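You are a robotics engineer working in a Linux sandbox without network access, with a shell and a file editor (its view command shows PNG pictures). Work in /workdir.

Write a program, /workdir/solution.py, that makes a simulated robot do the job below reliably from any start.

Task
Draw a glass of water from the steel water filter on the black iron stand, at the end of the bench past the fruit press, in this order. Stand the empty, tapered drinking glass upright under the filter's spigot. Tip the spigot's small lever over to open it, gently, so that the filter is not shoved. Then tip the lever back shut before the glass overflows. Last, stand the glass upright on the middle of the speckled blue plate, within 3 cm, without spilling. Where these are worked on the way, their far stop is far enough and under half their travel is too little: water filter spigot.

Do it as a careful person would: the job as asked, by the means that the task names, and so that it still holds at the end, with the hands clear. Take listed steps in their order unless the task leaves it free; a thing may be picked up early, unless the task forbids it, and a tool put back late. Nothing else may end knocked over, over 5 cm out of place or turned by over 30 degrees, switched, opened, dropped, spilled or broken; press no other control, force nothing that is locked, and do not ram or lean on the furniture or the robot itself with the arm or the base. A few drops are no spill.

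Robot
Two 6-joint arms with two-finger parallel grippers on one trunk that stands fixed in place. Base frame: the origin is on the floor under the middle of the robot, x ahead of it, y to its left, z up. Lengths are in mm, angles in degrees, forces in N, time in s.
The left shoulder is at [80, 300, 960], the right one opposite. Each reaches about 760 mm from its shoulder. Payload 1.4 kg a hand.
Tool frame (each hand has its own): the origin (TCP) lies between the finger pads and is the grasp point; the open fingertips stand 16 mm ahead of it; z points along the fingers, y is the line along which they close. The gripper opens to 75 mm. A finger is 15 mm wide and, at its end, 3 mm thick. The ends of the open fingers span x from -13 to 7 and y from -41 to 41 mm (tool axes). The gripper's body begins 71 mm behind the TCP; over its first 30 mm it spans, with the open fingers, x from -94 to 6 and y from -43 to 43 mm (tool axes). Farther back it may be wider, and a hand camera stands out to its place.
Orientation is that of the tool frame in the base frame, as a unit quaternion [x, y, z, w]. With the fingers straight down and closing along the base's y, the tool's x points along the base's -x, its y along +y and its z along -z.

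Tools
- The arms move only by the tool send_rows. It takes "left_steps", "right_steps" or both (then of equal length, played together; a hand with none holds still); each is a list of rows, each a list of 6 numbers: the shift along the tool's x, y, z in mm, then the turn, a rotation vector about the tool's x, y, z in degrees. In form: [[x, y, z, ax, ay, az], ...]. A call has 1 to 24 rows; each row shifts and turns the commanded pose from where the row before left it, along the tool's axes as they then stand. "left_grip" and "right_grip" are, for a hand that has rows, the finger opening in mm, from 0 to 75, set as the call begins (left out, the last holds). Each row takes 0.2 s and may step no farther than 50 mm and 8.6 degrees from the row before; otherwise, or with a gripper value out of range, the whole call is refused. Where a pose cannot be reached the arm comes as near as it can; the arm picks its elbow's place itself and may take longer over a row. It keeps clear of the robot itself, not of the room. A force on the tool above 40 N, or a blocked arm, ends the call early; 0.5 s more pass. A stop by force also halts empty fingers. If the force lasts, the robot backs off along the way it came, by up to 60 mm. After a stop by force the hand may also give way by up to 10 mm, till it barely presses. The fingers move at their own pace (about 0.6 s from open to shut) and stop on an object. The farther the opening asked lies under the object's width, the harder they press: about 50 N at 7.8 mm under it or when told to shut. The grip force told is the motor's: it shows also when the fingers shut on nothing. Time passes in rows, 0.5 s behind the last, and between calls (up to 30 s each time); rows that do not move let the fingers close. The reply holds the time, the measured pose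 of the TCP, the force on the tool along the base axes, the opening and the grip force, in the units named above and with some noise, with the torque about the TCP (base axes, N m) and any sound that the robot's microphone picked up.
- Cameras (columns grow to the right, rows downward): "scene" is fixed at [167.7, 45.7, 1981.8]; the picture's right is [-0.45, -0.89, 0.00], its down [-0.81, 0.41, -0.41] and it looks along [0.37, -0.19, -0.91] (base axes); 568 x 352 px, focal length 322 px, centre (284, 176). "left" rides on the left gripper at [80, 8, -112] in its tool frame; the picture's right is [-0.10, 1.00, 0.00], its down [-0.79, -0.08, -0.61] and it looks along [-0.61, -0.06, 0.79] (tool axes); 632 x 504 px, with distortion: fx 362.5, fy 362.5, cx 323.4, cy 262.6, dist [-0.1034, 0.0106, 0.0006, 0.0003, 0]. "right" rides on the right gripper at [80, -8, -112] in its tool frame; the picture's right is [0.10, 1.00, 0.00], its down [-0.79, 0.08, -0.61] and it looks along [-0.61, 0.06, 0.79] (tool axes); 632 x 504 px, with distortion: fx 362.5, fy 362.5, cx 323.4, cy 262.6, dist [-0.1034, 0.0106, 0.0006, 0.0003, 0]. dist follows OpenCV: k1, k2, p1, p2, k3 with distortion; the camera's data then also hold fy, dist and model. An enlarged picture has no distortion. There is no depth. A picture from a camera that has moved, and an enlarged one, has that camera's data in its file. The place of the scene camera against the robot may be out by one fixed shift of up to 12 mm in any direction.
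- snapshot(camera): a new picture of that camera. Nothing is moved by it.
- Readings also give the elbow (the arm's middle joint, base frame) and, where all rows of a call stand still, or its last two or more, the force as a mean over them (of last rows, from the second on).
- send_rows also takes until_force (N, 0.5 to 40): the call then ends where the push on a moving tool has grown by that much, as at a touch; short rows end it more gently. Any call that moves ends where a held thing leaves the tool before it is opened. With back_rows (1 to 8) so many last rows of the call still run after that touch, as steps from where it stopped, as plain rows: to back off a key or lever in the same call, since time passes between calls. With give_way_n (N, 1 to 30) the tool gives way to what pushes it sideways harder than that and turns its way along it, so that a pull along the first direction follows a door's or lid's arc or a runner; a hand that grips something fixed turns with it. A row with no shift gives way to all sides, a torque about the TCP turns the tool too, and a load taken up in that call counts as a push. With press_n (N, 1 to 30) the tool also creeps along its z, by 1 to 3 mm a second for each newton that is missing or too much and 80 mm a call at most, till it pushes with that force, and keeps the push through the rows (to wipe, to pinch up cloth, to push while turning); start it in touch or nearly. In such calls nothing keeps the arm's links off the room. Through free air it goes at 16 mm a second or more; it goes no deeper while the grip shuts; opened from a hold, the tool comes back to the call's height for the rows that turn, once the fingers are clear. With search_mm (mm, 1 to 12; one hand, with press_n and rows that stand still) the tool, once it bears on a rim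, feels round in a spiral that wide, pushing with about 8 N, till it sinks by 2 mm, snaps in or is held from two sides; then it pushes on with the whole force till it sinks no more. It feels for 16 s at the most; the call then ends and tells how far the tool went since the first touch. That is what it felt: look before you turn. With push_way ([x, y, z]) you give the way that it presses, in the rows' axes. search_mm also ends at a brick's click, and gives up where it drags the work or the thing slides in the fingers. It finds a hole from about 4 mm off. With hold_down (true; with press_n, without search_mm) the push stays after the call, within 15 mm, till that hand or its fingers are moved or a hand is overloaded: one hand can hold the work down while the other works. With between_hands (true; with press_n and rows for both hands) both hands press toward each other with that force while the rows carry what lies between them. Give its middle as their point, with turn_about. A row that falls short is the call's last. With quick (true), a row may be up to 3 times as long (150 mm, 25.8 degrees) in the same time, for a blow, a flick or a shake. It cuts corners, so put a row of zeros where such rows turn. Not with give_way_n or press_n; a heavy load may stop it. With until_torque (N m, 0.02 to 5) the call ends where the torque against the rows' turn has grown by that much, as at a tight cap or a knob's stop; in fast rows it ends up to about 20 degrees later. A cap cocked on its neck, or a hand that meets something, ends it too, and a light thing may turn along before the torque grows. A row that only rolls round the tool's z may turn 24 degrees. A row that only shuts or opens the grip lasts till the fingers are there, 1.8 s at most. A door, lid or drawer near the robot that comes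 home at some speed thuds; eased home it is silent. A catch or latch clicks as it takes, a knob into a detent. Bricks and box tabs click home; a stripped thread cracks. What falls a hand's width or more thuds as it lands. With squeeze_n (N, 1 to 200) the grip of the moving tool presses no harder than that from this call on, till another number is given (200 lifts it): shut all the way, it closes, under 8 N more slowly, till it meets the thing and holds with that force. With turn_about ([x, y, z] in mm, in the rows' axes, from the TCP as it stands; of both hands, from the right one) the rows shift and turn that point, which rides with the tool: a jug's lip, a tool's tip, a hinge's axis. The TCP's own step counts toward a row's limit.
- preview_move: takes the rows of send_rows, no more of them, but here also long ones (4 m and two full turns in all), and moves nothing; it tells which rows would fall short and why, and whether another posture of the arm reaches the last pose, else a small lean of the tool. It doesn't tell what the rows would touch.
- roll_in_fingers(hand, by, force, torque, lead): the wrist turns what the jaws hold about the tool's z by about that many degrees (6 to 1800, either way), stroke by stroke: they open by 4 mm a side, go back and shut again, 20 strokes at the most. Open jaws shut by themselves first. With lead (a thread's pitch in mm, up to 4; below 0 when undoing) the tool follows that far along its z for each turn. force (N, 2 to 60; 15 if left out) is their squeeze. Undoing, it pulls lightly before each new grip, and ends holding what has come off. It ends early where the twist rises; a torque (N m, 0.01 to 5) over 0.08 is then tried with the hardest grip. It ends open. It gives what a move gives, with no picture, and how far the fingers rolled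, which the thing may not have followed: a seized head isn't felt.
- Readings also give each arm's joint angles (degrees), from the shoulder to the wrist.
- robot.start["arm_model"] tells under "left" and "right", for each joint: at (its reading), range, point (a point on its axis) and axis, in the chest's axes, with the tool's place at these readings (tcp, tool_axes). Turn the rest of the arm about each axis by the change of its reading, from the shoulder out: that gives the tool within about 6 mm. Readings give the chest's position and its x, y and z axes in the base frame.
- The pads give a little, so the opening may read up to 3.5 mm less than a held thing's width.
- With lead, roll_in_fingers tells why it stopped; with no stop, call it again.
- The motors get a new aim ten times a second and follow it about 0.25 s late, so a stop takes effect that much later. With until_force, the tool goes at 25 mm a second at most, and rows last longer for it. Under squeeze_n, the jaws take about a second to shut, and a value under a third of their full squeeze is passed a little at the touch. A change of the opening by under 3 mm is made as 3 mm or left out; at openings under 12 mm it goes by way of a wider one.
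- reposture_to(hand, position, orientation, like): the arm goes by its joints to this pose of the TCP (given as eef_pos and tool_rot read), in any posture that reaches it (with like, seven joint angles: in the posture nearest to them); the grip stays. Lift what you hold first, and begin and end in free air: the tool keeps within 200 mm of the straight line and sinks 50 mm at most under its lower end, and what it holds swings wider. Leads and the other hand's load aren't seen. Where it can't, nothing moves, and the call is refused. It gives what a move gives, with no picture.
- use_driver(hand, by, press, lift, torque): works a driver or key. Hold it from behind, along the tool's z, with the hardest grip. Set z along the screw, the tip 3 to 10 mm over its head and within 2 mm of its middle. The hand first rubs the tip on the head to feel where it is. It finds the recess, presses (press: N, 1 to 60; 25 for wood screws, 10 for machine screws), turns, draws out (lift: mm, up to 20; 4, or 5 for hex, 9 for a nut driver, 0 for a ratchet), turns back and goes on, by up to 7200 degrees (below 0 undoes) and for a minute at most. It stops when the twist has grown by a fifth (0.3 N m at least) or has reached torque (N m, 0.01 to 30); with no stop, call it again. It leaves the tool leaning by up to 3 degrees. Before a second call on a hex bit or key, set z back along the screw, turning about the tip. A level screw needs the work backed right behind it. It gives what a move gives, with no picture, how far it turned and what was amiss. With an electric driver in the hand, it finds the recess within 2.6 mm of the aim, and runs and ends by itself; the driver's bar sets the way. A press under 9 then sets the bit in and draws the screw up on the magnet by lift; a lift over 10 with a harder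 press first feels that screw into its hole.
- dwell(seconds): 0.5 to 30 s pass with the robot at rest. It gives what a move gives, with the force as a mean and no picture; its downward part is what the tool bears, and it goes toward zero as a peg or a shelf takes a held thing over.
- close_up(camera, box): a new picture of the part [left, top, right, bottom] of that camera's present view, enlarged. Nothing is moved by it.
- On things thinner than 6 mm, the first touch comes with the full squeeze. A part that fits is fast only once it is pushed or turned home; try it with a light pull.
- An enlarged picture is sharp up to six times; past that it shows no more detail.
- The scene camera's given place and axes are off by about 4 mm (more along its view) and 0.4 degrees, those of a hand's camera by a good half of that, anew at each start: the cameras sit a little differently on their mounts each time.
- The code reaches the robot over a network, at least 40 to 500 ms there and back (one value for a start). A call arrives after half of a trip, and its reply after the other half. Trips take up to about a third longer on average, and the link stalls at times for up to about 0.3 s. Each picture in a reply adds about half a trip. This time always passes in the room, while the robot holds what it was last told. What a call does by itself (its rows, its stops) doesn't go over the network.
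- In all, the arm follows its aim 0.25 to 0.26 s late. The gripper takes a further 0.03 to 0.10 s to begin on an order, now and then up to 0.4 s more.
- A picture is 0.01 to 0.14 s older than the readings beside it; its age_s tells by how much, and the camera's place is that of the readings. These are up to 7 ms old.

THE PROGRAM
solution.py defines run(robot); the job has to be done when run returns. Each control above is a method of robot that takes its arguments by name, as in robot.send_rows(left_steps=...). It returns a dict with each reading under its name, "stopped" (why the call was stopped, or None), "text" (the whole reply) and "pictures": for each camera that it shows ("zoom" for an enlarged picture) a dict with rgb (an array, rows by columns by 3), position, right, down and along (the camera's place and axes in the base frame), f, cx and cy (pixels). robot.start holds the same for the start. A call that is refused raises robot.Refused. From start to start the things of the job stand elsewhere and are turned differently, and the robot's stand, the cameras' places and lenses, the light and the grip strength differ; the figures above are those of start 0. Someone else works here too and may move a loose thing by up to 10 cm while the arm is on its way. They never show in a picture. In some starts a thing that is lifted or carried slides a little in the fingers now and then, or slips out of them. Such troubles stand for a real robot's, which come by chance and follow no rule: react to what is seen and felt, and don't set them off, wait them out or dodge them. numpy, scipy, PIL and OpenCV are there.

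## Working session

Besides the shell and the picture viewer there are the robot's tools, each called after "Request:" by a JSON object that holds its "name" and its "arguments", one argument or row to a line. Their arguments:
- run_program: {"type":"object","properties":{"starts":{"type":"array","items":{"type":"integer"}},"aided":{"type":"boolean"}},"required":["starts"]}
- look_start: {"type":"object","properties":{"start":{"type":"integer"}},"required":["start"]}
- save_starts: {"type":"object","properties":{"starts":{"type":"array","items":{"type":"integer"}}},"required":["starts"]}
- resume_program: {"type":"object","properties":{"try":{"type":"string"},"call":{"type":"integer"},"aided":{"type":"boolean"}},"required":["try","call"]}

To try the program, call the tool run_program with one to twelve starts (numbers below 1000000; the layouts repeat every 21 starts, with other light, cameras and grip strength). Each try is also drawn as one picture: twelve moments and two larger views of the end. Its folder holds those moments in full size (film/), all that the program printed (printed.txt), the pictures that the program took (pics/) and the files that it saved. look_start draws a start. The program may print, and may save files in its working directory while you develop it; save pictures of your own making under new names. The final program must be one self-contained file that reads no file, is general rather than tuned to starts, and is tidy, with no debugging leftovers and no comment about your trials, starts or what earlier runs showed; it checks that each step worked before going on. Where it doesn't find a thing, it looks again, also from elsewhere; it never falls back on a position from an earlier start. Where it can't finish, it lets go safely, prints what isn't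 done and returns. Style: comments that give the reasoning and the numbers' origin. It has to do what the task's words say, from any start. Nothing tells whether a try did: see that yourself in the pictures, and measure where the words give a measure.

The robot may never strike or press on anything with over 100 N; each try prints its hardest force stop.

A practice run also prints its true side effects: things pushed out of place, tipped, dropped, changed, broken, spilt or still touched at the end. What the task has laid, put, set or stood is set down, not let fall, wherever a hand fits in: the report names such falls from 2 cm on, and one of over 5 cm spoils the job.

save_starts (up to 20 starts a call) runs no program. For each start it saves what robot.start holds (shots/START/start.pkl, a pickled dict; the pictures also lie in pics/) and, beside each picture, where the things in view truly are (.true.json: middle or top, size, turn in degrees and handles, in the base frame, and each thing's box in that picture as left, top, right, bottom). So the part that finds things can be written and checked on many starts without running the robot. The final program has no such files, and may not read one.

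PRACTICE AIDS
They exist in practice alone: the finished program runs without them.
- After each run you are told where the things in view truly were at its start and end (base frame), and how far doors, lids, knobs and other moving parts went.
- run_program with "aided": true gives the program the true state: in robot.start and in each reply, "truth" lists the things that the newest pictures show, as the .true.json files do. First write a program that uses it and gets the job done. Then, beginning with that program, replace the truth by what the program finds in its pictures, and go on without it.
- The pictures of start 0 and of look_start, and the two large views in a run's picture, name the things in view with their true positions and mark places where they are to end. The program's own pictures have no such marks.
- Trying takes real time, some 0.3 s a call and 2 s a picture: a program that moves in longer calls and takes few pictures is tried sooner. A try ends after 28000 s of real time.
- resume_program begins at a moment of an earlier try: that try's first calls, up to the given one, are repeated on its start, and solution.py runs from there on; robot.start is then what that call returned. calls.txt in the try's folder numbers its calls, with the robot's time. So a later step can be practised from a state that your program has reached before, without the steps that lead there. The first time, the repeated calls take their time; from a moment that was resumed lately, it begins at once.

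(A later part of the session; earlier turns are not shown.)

```bash
cd /workdir; ls; ls runs | tail -8; wc -l src/*.py dev/*.py; cat src/10_geometry.py src/20_vision.py
```

```text
dev
pics
runs
shots
solution.py
src
start0
v
009_start3
009_start30
009_start34
010_start0
010_start17
010_start9
011_start0
012_start0
   72 src/10_geometry.py
  201 src/20_vision.py
   78 src/30_shapes.py
  200 src/40_arm.py
   27 src/50_finding.py
  120 src/60_job.py
   55 dev/base.py
    6 dev/calls.py
   18 dev/e1.py
   22 dev/e2.py
   21 dev/e3.py
   28 dev/e4.py
   19 dev/e5.py
    4 dev/e6.py
   27 dev/e7.py
   11 dev/fits.py
   30 dev/hx.py
   41 dev/kin.py
   28 dev/logger.py
   14 dev/mont.py
   12 dev/show.py
   17 dev/t1.py
   12 dev/t10.py
    9 dev/t11.py
   12 dev/t12.py
   17 dev/t13.py
   13 dev/t14.py
   20 dev/t15.py
    5 dev/t16.py
   15 dev/t2.py
    8 dev/t3.py
   38 dev/t4.py
   26 dev/t5.py
   10 dev/t6.py
   17 dev/t7.py
   41 dev/t8.py
   26 dev/t9.py
 1320 total
import cv2
import numpy as np
from scipy.ndimage import gaussian_filter1d
from scipy.spatial.transform import Rotation

UP = np.array([0.0, 0.0, 1.0])


class Trouble(Exception):
    """A step that cannot be finished; the text says what went wrong."""


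class Stopped(Trouble):
    """A move that ended early: a knock, a slip, or a pose out of reach."""


# ---------------------------------------------------------------- geometry

def turn(vector):
    """The rotation matrix of a rotation vector in degrees."""
    return Rotation.from_rotvec(np.radians(vector)).as_matrix()


def turn_vector(matrix):
    """The rotation vector, in degrees, of a rotation matrix."""
    return np.degrees(Rotation.from_matrix(matrix).as_rotvec())


def level(yaw):
    """The level unit vector with this heading."""
    return np.array([np.cos(np.radians(yaw)), np.sin(np.radians(yaw)), 0.0])


def heading(vector):
    return np.degrees(np.arctan2(vector[1], vector[0]))


def attitude(yaw, pitch):
    """Tool axes for fingers that head along yaw, dip by pitch and close level.

    The camera then hangs below the hand: the wrist cannot roll it on top.
    """
    along = level(yaw) * np.cos(np.radians(pitch)) - UP * np.sin(np.radians(pitch))
    across = level(yaw + 90)
    return np.column_stack([np.cross(across, along), across, along])


def grid(*axes):
    """All combinations of the given values, one to a row."""
    return np.stack(np.meshgrid(*axes, indexing="ij"), -1).reshape(-1, len(axes))


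def span(half, step):
    """Values from about -half to half, with 0 among them."""
    count = int(round(half / step))
    return step * np.arange(-count, count + 1.0)


def ring(radius, height, count=48):
    angle = np.arange(count) * 2 * np.pi / count
    return np.column_stack([radius * np.cos(angle), radius * np.sin(angle), np.full(count, float(height))])


def rounded_box(low, high, radius):
    """Points whose convex hull is a box with rounded edges."""
    corners = grid(*zip(np.add(low, radius), np.subtract(high, radius)))
    outward = np.sign(corners - np.add(low, high) / 2)
    fan = grid((0, 1), (0, 1), (0, 1))[1:]
    fan = fan / np.linalg.norm(fan, axis=1, keepdims=True)
    return (corners[:, None] + radius * outward[:, None] * fan).reshape(-1, 3)


# ---------------------------------------------------------------- pictures

class View:
    """A picture, its camera, and the colour cues that set the things apart.

    The cues are logarithms and only their steps across an outline count, so
    brightness and colour cast drop out.
    """

    def __init__(self, picture, shift=0.0):
        self.rgb = picture["rgb"].astype(np.float32)
        self.origin = np.array(picture["position"], float) + shift
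        self.axes = np.array([picture[key] for key in ("right", "down", "along")], float)
        self.focal = np.array([picture["f"], picture.get("fy") or picture["f"]], float)
        self.centre = np.array([picture["cx"], picture["cy"]], float) - 0.5
        lens = picture.get("dist")
        self.lens = None if lens is None else np.array(lens, float)
        self.size = np.array(self.rgb.shape[1::-1])
        self.clear = np.ones(self.rgb.shape[:2], np.float32)
        self.cues = {}

    def project(self, points):
        local = (np.asarray(points, float) - self.origin) @ self.axes.T
        flat = np.clip(local[..., :2] / np.maximum(local[..., 2:], 1.0), -1.6, 1.6)
        if self.lens is not None:
            k1, k2, p1, p2, k3 = self.lens
            x, y = flat[..., 0], flat[..., 1]
            r2 = x * x + y * y
            gain = 1 + r2 * (k1 + r2 * (k2 + r2 * k3))
            flat = np.stack([x * gain + 2 * p1 * x * y + p2 * (r2 + 2 * x * x),
                             y * gain + 2 * p2 * x * y + p1 * (r2 + 2 * y * y)], -1)
        return self.centre + self.focal * flat

    def scale(self, point):
        """Pixels to the millimetre at this point."""
        return self.focal[0] / max((point - self.origin) @ self.axes[2], 1.0)

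    def hide(self, points):
        """Leave out the part of the picture that this convex body covers."""
        hull = cv2.convexHull(np.round(self.project(points)).astype(np.int32))
        cv2.fillConvexPoly(self.clear, hull, 0.0)

    def cue(self, name, blur):
        """The cue as a picture, blurred by so many pixels."""
        key = name, round(max(blur, 0.5), 1)
        if key not in self.cues:
            # The added grey levels keep the grain of dark pixels from swelling.
            red, green, blue = np.log(cv2.GaussianBlur(self.rgb, (0, 0), key[1]) + 12).transpose(2, 0, 1)
            self.cues[key] = {"teal": green - red, "blue": blue - red,
                              "dark": -np.log(np.exp(red) + np.exp(green))}[name]
        return self.cues[key]

    @staticmethod
    def read(image, pixels):
        """The image's values at these pixels, 0 outside it."""
        maps = pixels.reshape(-1, pixels.shape[-2], 2).astype(np.float32)
        return cv2.remap(image, maps, None, cv2.INTER_LINEAR).reshape(pixels.shape[:-1])


class Shape:
    """A thing as convex parts, found in pictures by the outline that they make.

    A state is [x, y, z, turn about x, y, z (degrees)], then any joint angle.
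    """

    cue = "dark"   # the cue, which is higher inside the outline than outside
    step = 0.3     # a step of the cue that counts in full
    solid = True   # whether the parts hide each other

    def parts(self, state):
        raise NotImplementedError

    def points(self, state):
        return np.vstack(self.parts(state)) @ turn(state[3:6]).T + state[:3]

    def loops(self, view, state, pixels):
        """The vertex numbers along each outline, with the inside to the right."""
        first = 0
        for part in self.parts(state):
            hull = cv2.convexHull(pixels[first:first + len(part)].astype(np.float32), returnPoints=False)
            yield first + np.append(hull, hull[0])
            first += len(part)

    def outline(self, view, state, count):
        """About `count` even samples of the outline.

        Gives each one's weights over the vertices, and its outward normal in the picture.
        """
        pixels = view.project(self.points(state))
        loops = list(self.loops(view, state, pixels))
        sides = [np.diff(pixels[loop], axis=0) for loop in loops]
        lengths = [np.linalg.norm(side, axis=1) + 1e-9 for side in sides]
        spacing = sum(length.sum() for length in lengths) / count
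        weights, normals = [], []
        for loop, side, length in zip(loops, sides, lengths):
            ends = np.cumsum(length)
            for at in np.arange(spacing / 2, ends[-1], spacing):
                k = np.searchsorted(ends, at)
                weight = np.zeros(len(pixels))
                weight[loop[k]] = (ends[k] - at) / length[k]
                weight[loop[k + 1]] += 1 - weight[loop[k]]
                normal = np.array([side[k, 1], -side[k, 0]]) / length[k]
                beside = tuple(weight @ pixels + normal * 1.5 * view.scale(state[:3]))
                if not (self.solid and any(cv2.pointPolygonTest(pixels[other].astype(np.float32), beside, False) > 0
                                           for other in loops if other is not loop)):
                    weights.append(weight)
                    normals.append(normal)
        return np.array(weights).reshape(-1, len(pixels)), np.array(normals).reshape(-1, 2)

    def sweep(self, view, state, shifts, width):
        """Score the outline (-1 to 1) at each shift of the state, comparing `width` mm to both sides of it."""
        weights, normals = self.outline(view, state, 60)
        points = weights @ self.points(state)
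        reach = max(width * view.scale(state[:3]), 1.2)
        image = view.cue(self.cue, reach / 2.5)
        scores = []
        for some in np.array_split(shifts, len(shifts) // 4000 + 1):
            pixels = view.project(points + some[:, None])
            inner, outer = pixels - reach * normals, pixels + reach * normals
            seen = np.minimum(view.read(view.clear, inner), view.read(view.clear, outer)) > 0.99
            rise = np.tanh((view.read(image, inner) - view.read(image, outer)) / self.step)
            # A partly hidden outline is judged by what shows, as long as most of it does.
            scores.append((rise * seen).sum(1) / np.maximum(seen.sum(1), 0.7 * max(len(points), 1)))
        return np.concatenate(scores)

    def search(self, view, state, half, pitch, count):
        """The `count` best (score, state) on the level plane within `half` (x, y) of the state.

        The plane is swept in tiles, because the outline changes with the angle it is seen from.
        """
        cell = grid(span(60, pitch), span(60, pitch), [0.0])
        places, scores = [np.zeros((0, 3))], [np.zeros(0)]
        for tile in state[:3] + grid(span(half[0], 120), span(half[1], 120), [0.0]):
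            pixel = view.project(tile + cell)
            if (tile - view.origin) @ view.axes[2] > 100 and ((pixel > 0) & (pixel < view.size)).all(1).any():
                places.append(tile + cell)
                scores.append(self.sweep(view, np.r_[tile, state[3:]], cell, 0.8 * pitch))
        places, scores, best = np.vstack(places), np.concatenate(scores), []
        while len(best) < count and scores.max(initial=0) > 0:
            k = np.argmax(scores)
            best.append((scores[k], np.r_[places[k], state[3:]]))
            scores[np.linalg.norm(places - places[k], axis=1) < 40] = 0
        return best

    def edges(self, view, state, reach):
        """The best edge within `reach` mm of each outline sample.

        Gives the samples' weights and normals, the edges' pixels and their strengths.
        """
        weights, normals = self.outline(view, state, 160)
        pixels = view.project(weights @ self.points(state))
        scale = view.scale(state[:3])
        reach = max(reach * scale, 1.5)
        soft = max(reach / 4, 0.8)
        offsets = span(reach + 3 * soft, 0.5)
        lines = pixels[:, None] + offsets[:, None] * normals[:, None]
        image = view.cue(self.cue, 0.7)
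        # Averaging a little way along the edge tames the grain.
        profile = np.mean([view.read(image, lines + k * scale * normals[:, None, ::-1] * [1, -1])
                           for k in (-1, -0.5, 0, 0.5, 1)], axis=0)
        drop = -gaussian_filter1d(profile, 2 * soft, axis=1, order=1) * 2 * np.hypot(soft, 1) * 2.5 / self.step
        peaks = (drop >= np.roll(drop, 1, 1)) & (drop > np.roll(drop, -1, 1)) & (np.abs(offsets) <= reach)
        best = np.argmax(peaks * np.tanh(drop) * np.exp(-0.5 * (offsets / reach) ** 2), axis=1)
        best, rows = np.clip(best, 1, len(offsets) - 2), np.arange(len(best))
        before, peak, after = (drop[rows, best + k] for k in (-1, 0, 1))
        between = np.clip(0.5 * (after - before) / np.maximum(2 * peak - before - after, 1e-6), -1, 1)
        seen = view.read(view.clear, lines).min(1) > 0.99
        strength = np.clip(peak, 0, 1) * peaks[rows, best]
        found = pixels + (offsets[best] + 0.5 * between)[:, None] * normals
        return weights[seen], normals[seen], found[seen], strength[seen]

    def fit(self, view, state, prior, spread, reaches):
        """Pull the outline onto the picture's edges, looking less far each round.

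        `spread` tells how far each number may stray from `prior`; 0 holds it.
        Gives the state and the share of the outline that has an edge on it.
        """
        state, spread = np.array(state, float), np.array(spread, float)
        free = np.flatnonzero(spread)
        for reach in reaches:
            weights, normals, found, strength = self.edges(view, state, reach)
            if len(found) < 30:
                return state, 0.0
            scale = view.scale(state[:3])
            tolerance = max(reach / 3 * scale, 0.7)

            def misses(trial):
                return ((view.project(weights @ self.points(trial)) - found) * normals).sum(1) / tolerance

            slopes = np.column_stack([(misses(state + 0.05 * np.eye(len(state))[k]) - misses(state)) / 0.05
                                      for k in free])
            for _ in range(4):
                miss = misses(state)
                trust = strength / (1 + miss ** 2) ** 2
                state[free] -= np.linalg.solve(
                    slopes.T @ (trust[:, None] * slopes) + np.diag(spread[free] ** -2),
                    slopes.T @ (trust * miss) + (state - prior)[free] / spread[free] ** 2)
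        on_edge = (np.abs(misses(state)) < 2) & (strength > 0.25)
        return state, on_edge.sum() / max(len(found), 80)
```

```bash
cd /workdir; cat src/30_shapes.py src/40_arm.py
```

```text
class Fingertips(Shape):
    """The ends of the open fingers, in tool axes, as the right hand's camera sees them."""

    solid = False
    EDGE = np.array([[-24.8, 37.6, -9.5], [-5.6, 37.5, 14.5], [5.4, 37.7, 15.9], [7.0, 39.8, 14.9], [7.0, 44.3, -10.0]])

    def parts(self, state):
        return [self.EDGE, self.EDGE * [1, -1, 1]]

    def loops(self, view, state, pixels):
        return [np.arange(5), np.arange(9, 4, -1)]


class Glass(Shape):
    """The glass, with its origin in the middle of its foot.

    Each wall adds a step of teal to what lies behind it, so there are edges
    along the outline, the rim's lower arc and the inner floor's lower arc.
    """

    cue, step, solid, middle, size = "teal", 0.06, False, 57.0, 140.0
    HEIGHT, RIM, FOOT, WALL, FLOOR = 115.0, 35.5, 28.6, 3.0, 8.0

    def radius(self, height):
        return self.FOOT + (self.RIM - self.FOOT) * height / self.HEIGHT

    def parts(self, state):
        return [np.vstack([ring(self.FOOT, 0), ring(self.RIM, self.HEIGHT)]),
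                ring(self.RIM - self.WALL / 2, self.HEIGHT), ring(self.radius(self.FLOOR) - self.WALL, self.FLOOR)]

    def loops(self, view, state, pixels):
        outline = next(super().loops(view, state, pixels))
        eye = turn(state[3:6]).T @ (view.origin - state[:3])
        if eye[2] > 1.5 * np.hypot(*eye[:2]):  # from steeply above, the arcs merge with the outline
            return [outline]
        near = int(round(heading(eye) / 7.5)) + np.arange(-8, 9)
        rim = near if eye[2] > self.HEIGHT else near[::-1] + 24
        return [outline, 96 + rim % 48, 144 + near[::-1] % 48]

    def plausible(self, view, state):
        """Unlike a mug or a full jar, the glass only tints and dims the bench a little, and evenly."""
        weights, normals = self.outline(view, state, 60)
        edge = view.project(weights @ self.points(state))
        inner = np.vstack([edge + (edge.mean(0) - edge) * share for share in (0.15, 0.3, 0.55, 0.8)])
        outer = edge + 6 * view.scale(state[:3]) * normals
        teal, blue, dark = (np.median(view.read(view.cue(cue, 0.6), inner)) - np.median(view.read(view.cue(cue, 0.6), outer))
                            for cue in ("teal", "blue", "dark"))
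        spread = np.ptp(np.percentile(view.read(view.cue("blue", 0.6), inner), [15, 85]))
        return 0.03 < teal < 0.35 and 0.08 < blue < 0.6 and -0.05 < dark < 0.4 and spread < 0.25


class Plate(Shape):
    """The plate's rim, with the origin on the bench under its middle."""

    cue, step, middle, size = "blue", 0.4, 15.0, 240.0
    RADIUS, HEIGHT, WELL = 112.5, 22.0, 8.0

    def parts(self, state):
        return [ring(self.RADIUS, self.HEIGHT, 96)]


class Spigot(Shape):
    """The spigot: block, nozzle and lever. The origin is the lever's pivot on top of the block.

    Its x runs toward the tank. The state's last number is the lever's lean toward the tank.
    """

    middle, size = -7.0, 65.0
    SHUT, OPEN = -25.0, 25.0
    HEIGHT = 196.0  # of the pivot over the bench, given by the stand
    BLOCK = rounded_box((-15, -12, -22.5), (35, 12, -0.5), 1.6)
    NOZZLE = np.vstack([ring(6, -22, 20), ring(6, -35.5, 20), ring(5, -36.5, 20)]) - [3.3, 0, 0]
    LEVER = rounded_box((-3, -6, 0), (3, 6, 22), 2.3)

    def parts(self, state):
        return [self.BLOCK, self.NOZZLE, self.LEVER @ turn([0, state[6], 0]).T]


# ---------------------------------------------------------------- the arms

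class Arm:
    """One arm and its camera.

    The joints are soft, so the command has to lead the place that is meant:
    aim = plan + drag + sag, joint by joint. Drag is friction, and follows the
    way a joint last turned. Sag is mostly load, and is learnt after each free move.
    """

    JOINTS = [0, 1, 3, 4, 5, 6]  # the third reading belongs to no joint
    # Degrees of lead that friction takes; on the low side, so that corrections do not overshoot.
    FRICTION = np.array([0.2, 0.45, 0.45, 0.35, 0.2, 0.2])

    def __init__(self, robot, side):
        self.robot, self.side = robot, side
        start = robot.start
        model, chest = start["arm_model"][side], np.array(start["chest position"])
        self.zero = np.array(model["at"])[self.JOINTS]
        self.limits = np.array(model["range"])[self.JOINTS]
        self.pivots = np.array(model["point"])[self.JOINTS] + chest
        self.axles = np.array(model["axis"])[self.JOINTS]
        self.home = np.array(model["tcp"]) + chest, Rotation.from_matrix(np.array(model["tool_axes"]).T).as_matrix()
        self.note(start)
        self.aim = self.place, self.axes
        self.plan, self.drag, self.sag = self.posture(), np.zeros(6), np.zeros(6)
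        # The camera on its mount, in tool axes; calibrate() finds the mount's error.
        picture = start["pictures"][side]
        self.camera = dict(picture, position=self.axes.T @ (picture["position"] - self.place),
                           **{key: self.axes.T @ picture[key] for key in ("right", "down", "along")})
        self.mount = np.zeros(3)

    def note(self, reply):
        self.reply = reply
        self.place = np.array(reply[self.side + "_eef_pos"], float)
        self.axes = Rotation.from_quat(reply[self.side + "_tool_rot"]).as_matrix()
        self.angles = np.array(reply[self.side + "_joint angles"], float)[self.JOINTS]
        self.opening = reply[self.side + "_grip_width"]
        self.force = np.array(reply[self.side + "_force"], float)
        self.time = reply["time"]

    def forward(self, angles):
        """The tool's place and axes at these joint angles, and their slopes per degree."""
        rotation, offset, pivots, axles = np.eye(3), np.zeros(3), [], []
        for pivot, axle, joint in zip(self.pivots, self.axles, turn(self.axles * (angles - self.zero)[:, None])):
            pivots.append(rotation @ pivot + offset)
            axles.append(rotation @ axle)
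            offset = offset + rotation @ (pivot - joint @ pivot)
            rotation = rotation @ joint
        place = rotation @ self.home[0] + offset
        slopes = np.vstack([np.radians(np.cross(axles, place - np.array(pivots))).T, np.array(axles).T])
        return place, rotation @ self.home[1], slopes

    def solve(self, place, axes, near=None):
        """Joint angles within their limits that reach this pose, or None."""
        angles = self.angles if near is None else near
        for _ in range(40):
            now, now_axes, slopes = self.forward(angles)
            error = np.r_[place - now, turn_vector(axes @ now_axes.T)]
            if np.abs(error).max() < 0.02:
                return angles
            change = np.linalg.solve(slopes.T @ slopes + 1e-3 * np.eye(6), slopes.T @ error)
            angles = np.clip(angles + change * min(1, 20 / np.abs(change).max()), *self.limits.T)
        return None

    def posture(self):
        """The joint angles that put the model's tool exactly where it is read."""
        angles = self.solve(self.place, self.axes)
        return self.angles if angles is None else angles

    def follow(self, path, free=True, grip=None, **options):
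        """Send the joints along a path, a row to each posture. `free` says that nothing is touched.

        Raises Stopped if the call ends early.
        """
        rows, steps = [], [(self.plan, self.drag, self.aim)]
        for angles in path:
            plan, drag, (place, axes) = steps[-1]
            drag = np.clip(drag + 4 * (angles - plan), -self.FRICTION, self.FRICTION)
            aim = self.forward(angles + drag + self.sag)[:2]
            rows.append(np.r_[axes.T @ (aim[0] - place), turn_vector(axes.T @ aim[1])].tolist())
            steps.append((angles, drag, aim))
        if grip is not None:
            options[self.side + "_grip"] = float(grip)
        self.note(self.robot.send_rows(**{self.side + "_steps": rows}, **options))
        self.plan, self.drag, self.aim = steps[-1]
        stopped = self.reply["stopped"] or ("out of reach" in self.reply["text"] and "a pose is out of reach")
        if stopped:
            # The command then stays where the tool got to.
            self.aim, self.plan = (self.place, self.axes), self.posture()
            self.drag, self.sag = np.zeros(6), np.zeros(6)
            raise Stopped(stopped)
        if free:
            now = self.posture()
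            self.plan, self.sag = now, self.sag + self.plan - now

    def move(self, place, axes=None, stride=30.0, **options):
        """Go straight to a pose, easing in and out, at most `stride` mm a row."""
        start, start_axes, _ = self.forward(self.plan)
        twist = np.zeros(3) if axes is None else turn_vector(axes @ start_axes.T)
        for leg in legs(max(np.linalg.norm(place - start) / stride, np.linalg.norm(twist) / 6)):
            path = [self.plan]
            for t in leg:
                path.append(self.solve(start + (place - start) * t, turn(twist * t) @ start_axes, path[-1]))
                if path[-1] is None:
                    raise Stopped("a pose is out of reach")
            self.follow(path[1:], **options)

    def swing(self, place, axes):
        """Go through free air by turning the joints evenly, which keeps them inside their limits."""
        start, goal = self.plan, self.solve(place, axes)
        if goal is None:
            raise Stopped("a pose is out of reach")
        rates = [self.forward(start + (goal - start) * t)[2] @ (goal - start) for t in np.linspace(0, 1, 7)]
        for leg in legs(max(max(np.linalg.norm(rate[:3]) / 38, np.linalg.norm(rate[3:]) / 6) for rate in rates)):
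            self.follow([start + (goal - start) * t for t in leg])

    def reach(self, place, axes, stride, tolerance):
        """Go straight to a pose, and correct until the reading is within `tolerance` mm of it."""
        for _ in range(7):
            self.move(place, axes, stride)
            if np.linalg.norm(place - self.place) < tolerance:
                break

    def rise(self, height):
        """Go straight up from the rest pose. Tipping the hand outward meanwhile spares the wrist's limit."""
        outward = heading(self.place - self.pivots[0])
        tipped = turn(-35 * level(outward + 90)) @ self.axes
        self.move(np.r_[self.place[:2], height], tipped)

    def grip(self, opening, rows=3, **options):
        self.follow([self.plan] * rows, free=False, grip=opening, **options)

    def relax(self):
        """Stop pushing and stop bearing: command the very pose that is read."""
        self.sag = self.drag = np.zeros(6)
        self.plan = self.posture()
        self.follow([self.plan] * 3, free=False)

    def calibrate(self, picture):
        """Find the camera's mount error from where a picture shows the open fingertips."""
        view, tips = View(dict(self.camera, rgb=picture["rgb"])), Fingertips()
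        shifts = grid(span(6, 1.2), span(6, 1.2), span(15, 2.5)) @ view.axes
        state = np.r_[shifts[np.argmax(tips.sweep(view, np.zeros(6), shifts, 1.0))], 0, 0, 0]
        state, share = tips.fit(view, state, np.zeros(6), [4, 4, 4, 0, 0, 0.2], (2, 1, 0.6))
        if share > 0.65:
            self.mount = -state[:3]
        return share > 0.65

    def view(self, picture=None):
        """A picture of this hand's camera as a View, with the hand itself left out."""
        if picture is None:
            picture = dict(self.camera, position=self.place + self.axes @ self.camera["position"],
                           **{key: self.axes @ self.camera[key] for key in ("right", "down", "along")})
        view = View(picture, self.axes @ self.mount)
        finger = np.array([[8, -0.5, 17], [-7, -0.5, 16], [-26, -0.5, -9], [-80, -0.5, -70], [8, -0.5, -70],
                           [8, 4, 16], [8, 23, -56], [8, 23, -70]]) + [0, self.opening / 2, 0]
        rack = grid((-20, 8), np.array([-23, 35]) - self.opening / 2, (-61, -70))
        rail = grid((-94, 7), (-50, 50), (-70, -90))
        for part in (finger, finger * [1, -1, 1], rack, rail):
            view.hide(self.place + part @ self.axes.T)
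        return view

    def look(self, point=None, size=None):
        """A new View: the whole picture, or enlarged so that `size` mm around `point` fill its height."""
        if point is None:
            reply = self.robot.snapshot(camera=self.side)
        else:
            reply = self.robot.close_up(camera=self.side, box=frame(self.view(), point, size))
        return self.view(reply["pictures"][self.side if point is None else "zoom"])


def legs(rows):
    """Shares (0 to 1) of a way that would take so many rows at full pace, eased and split into calls."""
    # A half cosine peaks at 1.57 times its mean pace; a call has 24 rows at most.
    rows = max(1.6 * rows, 2)
    calls = int(np.ceil(rows / 24))
    ease = (1 - np.cos(np.linspace(0, np.pi, int(np.ceil(rows / calls)) + 1)[1:])) / 2
    return [(call + ease) / calls for call in range(calls)]


class Overhead:
    """The scene camera."""

    def __init__(self, robot):
        self.robot, self.whole = robot, View(robot.start["pictures"]["scene"])

    def look(self, point=None, size=None):
        if point is None:
            return View(self.robot.snapshot(camera="scene")["pictures"]["scene"])
        return View(self.robot.close_up(camera="scene", box=frame(self.whole, point, size))["pictures"]["zoom"])


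def frame(view, point, size):
    """The box, inside the picture, that shows `size` mm around a point; enlarging past six times adds nothing."""
    half = view.size * np.clip(size * view.scale(point) / view.size[1], 1 / 6, 0.98) / 2
    middle = np.clip(view.project(point), half, view.size - half)
    return [int(v) for v in np.r_[middle - half, middle + half]]
```

```bash
cd /workdir; cat src/50_finding.py src/60_job.py dev/e7.py dev/logger.py dev/hx.py dev/fits.py dev/calls.py
```

```text
# ---------------------------------------------------------------- finding things

def sight(camera, shape, guess, slack, spread):
    """Measure, in an enlarged picture, a thing that lies within `slack` mm of the guess.

    `spread` is that of Shape.fit. Gives the state and the share of the outline that was seen.
    """
    view = camera.look(guess[:3] + shape.middle * UP, shape.size + 2 * slack)
    return measure(view, shape, guess, slack, spread)


def measure(view, shape, guess, slack, spread):
    """Fit the shape from several starts at each of several depths, since a near miss can lock onto the wrong edges."""
    pitch = max(shape.size / 70, 1.5)
    across = grid(span(slack, pitch), span(slack, pitch), [0.0]) @ view.axes
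    reaches, fits = pitch * np.array([2, 1.6, 1.2, 0.9, 0.7, 0.5]), []
    for depth in span(slack, slack / 3):
        state = np.array(guess, float)
        state[:3] += depth * view.axes[2]
        scores = shape.sweep(view, state, across, pitch)
        for _ in range(2):
            shift = across[np.argmax(scores)]
            scores[np.linalg.norm(across - shift, axis=1) < 1.5 * pitch] = -1
            fits.append(shape.fit(view, np.r_[state[:3] + shift, state[3:]], guess, spread, reaches))
    return max(fits, key=lambda fit: fit[1])


# ---------------------------------------------------------------- the job

class Job:
    GRASP, PITCH = 66.0, 25.0
    CARRY = 20.0
    LANE = 135.0

    def __init__(self, robot):
        self.robot, self.overhead = robot, Overhead(robot)
        self.hand, self.watcher = Arm(robot, "right"), Arm(robot, "left")
        self.plate = self.spigot = self.glass = None

    def survey(self):
        view = self.overhead.whole
        bench = np.array([560, 0, 910, 0, 0, 0.0])
        guess = Plate().search(view, bench, (240, 600), 8, 1)[0][1]
        self.plate, _ = Plate().fit(view, guess, guess, [30, 30, 40, 0, 0, 0], (12, 8, 5, 3))
        bench[2] = self.plate[2]
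        view.hide(Plate().points(self.plate))
        for _, guess in Spigot().search(view, np.r_[bench + [0, 0, Spigot.HEIGHT, 0, 0, 0], Spigot.SHUT], (240, 600), 3, 5):
            self.spigot, share = sight(self.overhead, Spigot(), guess, 12, [10, 10, 10, 0, 0, 10, 0])
            if share > 0.75:
                break
        for _, guess in Glass().search(view, bench, (240, 600), 3, 8):
            if Glass().plausible(view, guess):
                self.glass = guess
                break

    def radial(self, place):
        return heading(place - self.hand.pivots[0])

    def beside(self, yaw, back, height, pitch):
        lean = turn(self.glass[3:6])
        return self.glass[:3] + lean @ (height * UP - back * level(yaw)), lean @ attitude(yaw, pitch)

    def approach_turn(self):
        """How far to turn the approach from straight out."""
        radial = self.radial(self.glass[:3])
        for offset in range(0, -51, -10):
            angles = [self.hand.solve(*self.beside(radial + offset, back, self.GRASP, self.PITCH)) for back in (60, 0)]
            if all(a is not None and a[1] > -22 for a in angles):
                break
        return offset

    def overlook(self):
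        hand = self.hand
        yaw = self.radial(self.glass[:3]) + max(self.approach_turn(), -35)
        hand.swing(*self.beside(yaw, 110, 150, 52))
        view = hand.look()
        for _, guess in Glass().search(view, self.glass, (120, 120), 5, 3):
            state, share = sight(hand, Glass(), guess, 25, [30, 30, 30, 3, 3, 0])
            if share > 0.6:
                moved, self.glass = np.linalg.norm((state - self.glass)[:2]), state
                return moved
        raise Trouble("no glass")

    def pick(self):
        hand = self.hand
        while self.overlook() > 40:
            pass
        yaw = self.radial(self.glass[:3]) + self.approach_turn()
        for back in (65, 34, 4):
            hand.reach(*self.beside(yaw, back, self.GRASP, self.PITCH), *((25, 5) if back > 60 else (10, 2.5)))
            self.glass, share = sight(hand, Glass(), self.glass, 15, [20, 20, 20, 2, 2, 0])
        hand.grip(0, squeeze_n=40, rows=6)
        self.yaw, self.axes = yaw, hand.axes
        self.hold = hand.axes.T @ (self.glass[:3] - hand.place)
        self.plumb = hand.axes.T @ turn(self.glass[3:6]) @ UP

    def holding(self, foot, yaw):
        axes = turn((yaw - self.yaw) * UP) @ self.axes
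        return foot - axes @ self.hold, axes

    def check_hold(self):
        hand = self.hand
        up = hand.axes @ self.plumb
        guess = np.r_[hand.place + hand.axes @ self.hold, np.degrees(np.cross(UP, up))]
        state, share = sight(hand, Glass(), guess, 15, [20, 20, 20, 5, 5, 0])
        self.hold = hand.axes.T @ (state[:3] - hand.place)

    def carry(self, foot, yaw=None, stride=20):
        pose = self.holding(foot, self.radial(foot) if yaw is None else yaw)
        self.hand.reach(*pose, stride, 4)
        self.check_hold()

    def set_down(self):
        hand = self.hand
        hand.move(hand.place - (self.CARRY - 10) * UP, stride=5)
        place = hand.place
        for _ in range(9):
            place = place - 5 * UP
            hand.move(place, stride=4, free=False)
            if hand.place[2] - place[2] > 5:
                break
        hand.relax()
        hand.grip(75)
        self.glass = np.r_[hand.place + hand.axes @ self.hold, np.degrees(np.cross(UP, hand.axes @ self.plumb))]
        hand.move(hand.place - 70 * level(heading(hand.axes[:, 2])) + 10 * UP, stride=12)

    def view_spigot(self):
        hand = self.hand
        yaw = self.radial(self.spigot[:3])
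        hand.swing(self.spigot[:3] - 115 * level(yaw) - 5 * UP, attitude(yaw, self.PITCH))
        self.spigot, share = sight(hand, Spigot(), self.spigot, 36, [30, 30, 30, 3, 3, 3, 0])

    def stand_under_spigot(self):
        hand = self.hand
        self.view_spigot()
        self.pick()
        foot = self.glass[:3] + self.CARRY * UP
        self.carry(foot, self.yaw, 8)
        lane = self.spigot[0] - self.LANE
        if foot[0] > lane + 10:
            self.carry(foot - level(self.yaw) * (foot[0] - lane) / level(self.yaw)[0], self.yaw)
        yaw = self.radial(self.spigot[:3])
        spot = self.spigot[:3] + turn(self.spigot[3:6]) @ [-11, 0, -Spigot.HEIGHT]
        self.carry(spot + self.CARRY * UP - self.LANE * level(yaw), yaw)
        self.carry(spot + self.CARRY * UP, yaw, 12)
        self.set_down()

def run(robot):
    job=Job(robot); R,L=job.hand,job.watcher; R.calibrate(robot.start['pictures']['right'])
    job.survey(); R.rise(1090); job.stand_under_spigot()
    sight(R,Glass(),job.glass,15,[20,20,20,2,2,0])
    S=job.spigot
    L.rise(1090); L.swing(np.array([S[0]-300,20,1130.]),attitude(-58,35))
    def pose(S,back,x,h=19,p=8,yaw=-42):
        T=turn(S[3:6]); return S[:3]+T@([x,0,h]-back*level(yaw)),T@attitude(yaw,p)
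    R.move(*pose(S,110,-20,yaw=-30),stride=25)
    R.grip(38)
    for back in (55,25,5):
        R.reach(*pose(S,back,-7),10,1.5 if back<30 else 4)
        S,q=sight(R,Spigot(),S,12,[10,10,10,2,2,2,0])
    R.reach(*pose(S,5,-7),10,1.5)
    L.look(S[:3]-UP*80,280)
    def st(tag):
        l=R.reply; t=true(l,'water filter spigot')
        print(tag,R.time,R.place-pose(S,5,0)[0],'F',R.force,'w',R.opening,t and (t['now'],t['pivot']),[x[:160] for x in l['text'].split('\n') if not x.startswith(('left_','right_','time','chest','right joints','left joints'))])
    st('at'); R.grip(20); st('straddled')
    for x in range(-4,20,3):
        R.move(*pose(S,5,x),free=False); st(f'push {x}')
    robot.tag='lv'; R.look(S[:3],70)
    for k in range(3): L.look(S[:3]-UP*80,280); R.grip(20,rows=1); st('wait')
    robot.tag=''
    for x in (0,-6,-9,-12,-15,-18):
        R.move(*pose(S,5,x),free=False); st(f'pull {x}')
    robot.tag='lv'; L.look(S[:3]-UP*80,280); R.grip(38); st('open'); R.move(*pose(S,60,-10)); sight(R,Spigot(),S,12,[10,10,10,2,2,2,20]); L.look(S[:3]-UP*80,280); L.look(); job.overhead.look(S[:3]-UP*100,300)

import pickle, traceback, time as _time
np.set_printoptions(precision=1,suppress=True,linewidth=200)
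class Logged:
    def __init__(s,r): s._r=r; s.start=r.start; s.Refused=r.Refused; s.log=[('start',r.start)]; s.tag=''; s.fits=[]
    def __getattr__(s,n):
        f=getattr(s._r,n)
        def g(**k):
            o=f(**k); s.log.append((s.tag or n,dict(o,call=n,args=k))); return o
        return g
def true(l,name):
    t=[t for t in l.get('truth',[]) if t['name']==name]
    return t[0] if t else None
_run=run; _measure=measure
def measure(view,shape,guess,slack,spread,*a,**k):
    st,q=_measure(view,shape,guess,slack,spread,*a,**k); l=_R.log[-1][1]; n=type(shape).__name__; tr=''
    t=true(l,{'Glass':'drinking glass','Plate':'dinner plate','Spigot':'water filter spigot'}.get(n,''))
    if t:
        p=np.array(t['pivot']) if n=='Spigot' else np.r_[t['centre'][:2],t['foot_top_z'][0]]
        tr=f"true {p} {t.get('tilt',t.get('now'))} err {st[:3]-p}"
    print(f"  [{len(_R.log)-1}] {l['args'].get('camera')} {n} {st} q {q:.2f} {tr}")
    _R.fits.append((len(_R.log)-1,n,st,q))
    return st,q
def run(robot):
    global _R
    _R=Logged(robot)
    try: _run(_R)
    finally: pickle.dump(_R.log,open('log.pkl','wb')); pickle.dump(_R.fits,open('fits.pkl','wb'))
import glob,pickle,json,sys
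exec(''.join(open(f).read() for f in sorted(glob.glob('/workdir/src/[1-5]*.py'))))
from mont import mont
np.set_printoptions(precision=1,suppress=True,linewidth=200)
def load(i): return pickle.load(open(f'/workdir/shots/{i}/start.pkl','rb'))
def truth(i): return {t['name']:t for t in json.load(open(f'/workdir/shots/{i}/pics/000_scene.true.json'))['things']}
class Fake:
    def __init__(s,start): s.start=start
def true(l,name): return [t for t in l.get('truth',[]) if t['name']==name][0]
def draw(view,shape,state,im=None,col=(0,255,0),n=160):
    im=view.rgb[:,:,::-1].astype('uint8').copy() if im is None else im
    w,_=shape.outline(view,state,n)
    for u in view.project(w@shape.points(state)): cv2.circle(im,tuple(int(round(a)) for a in u),1,col,-1)
    return im
def views(run):
    log=pickle.load(open(f'/workdir/runs/{run}/log.pkl','rb')); r=Fake(log[0][1])
    A={s:Arm(r,s) for s in ('right','left')}; A['right'].calibrate(r.start['pictures']['right']); out=[]
    for i,(t,l) in list(enumerate(log))[1:]:
        if 'right_eef_pos' in l: [a.note(l) for a in A.values()]
        for c,p in l.get('pictures',{}).items():
            cam=l['args'].get('camera',c)
            v=View(p) if cam=='scene' else A[cam].view(p)
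            v.i=i; v.cam=cam; v.tag=t; v.truth=l.get('truth'); v.time=A['right'].time; v.hand=(A['right'].place,A['right'].axes,A['right'].opening); out.append(v)
    return log,out
def drawn(v,g,st,im=None,col=(0,255,0),n=100):
    im=v.rgb[:,:,::-1].astype('uint8').copy() if im is None else im
    w,n=g.outline(v,st,n)
    for u,d in zip(v.project(w@g.points(st)),n):
        cv2.line(im,tuple(np.round(u).astype(int).tolist()),tuple(np.round(u+5*d).astype(int).tolist()),col,1)
    return im
from hx import *
run=sys.argv[1]; cols=int(sys.argv[2]); sel=[int(a) for a in sys.argv[3:]]
log,vs=views(run); fits=pickle.load(open(f'/workdir/runs/{run}/fits.pkl','rb')); ims=[]
for v in vs:
    if sel and v.i not in sel: continue
    im=np.clip(v.rgb[:,:,::-1]*1.3,0,255).astype('uint8'); im[v.clear<0.5,2]+=30; tx=str(v.i)
    for i,n,st,q in fits:
        if i==v.i and st is not None: drawn(v,globals()[n](),st,im); tx+=f' {n} {q:.2f}'
    if v.cam!='scene': im=im[::-1,::-1].copy()
    cv2.putText(im,tx,(5,22),0,0.7,(0,255,255),2); ims.append(cv2.resize(im,None,fx=0.75,fy=0.75,interpolation=cv2.INTER_AREA))
mont(ims,cols,'/workdir/v/m.png')
import pickle,sys
log=pickle.load(open(sys.argv[1]+'/log.pkl','rb'))
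a,b=int(sys.argv[2]),int(sys.argv[3])
for i,(t,l) in list(enumerate(log))[a:b]:
    if 'right_eef_pos' in l: print(i,t,l['time'],l['right_eef_pos'],l['right_joint angles'],'F',l['right_force'],'w',l['right_grip_width'],l['right_grip_force'],[x[:200] for x in l['text'].split('\n') if not x.startswith(('left_','right_','time','chest','right joints','left joints'))])
    else: print(i,t,l['text'][:60])
```

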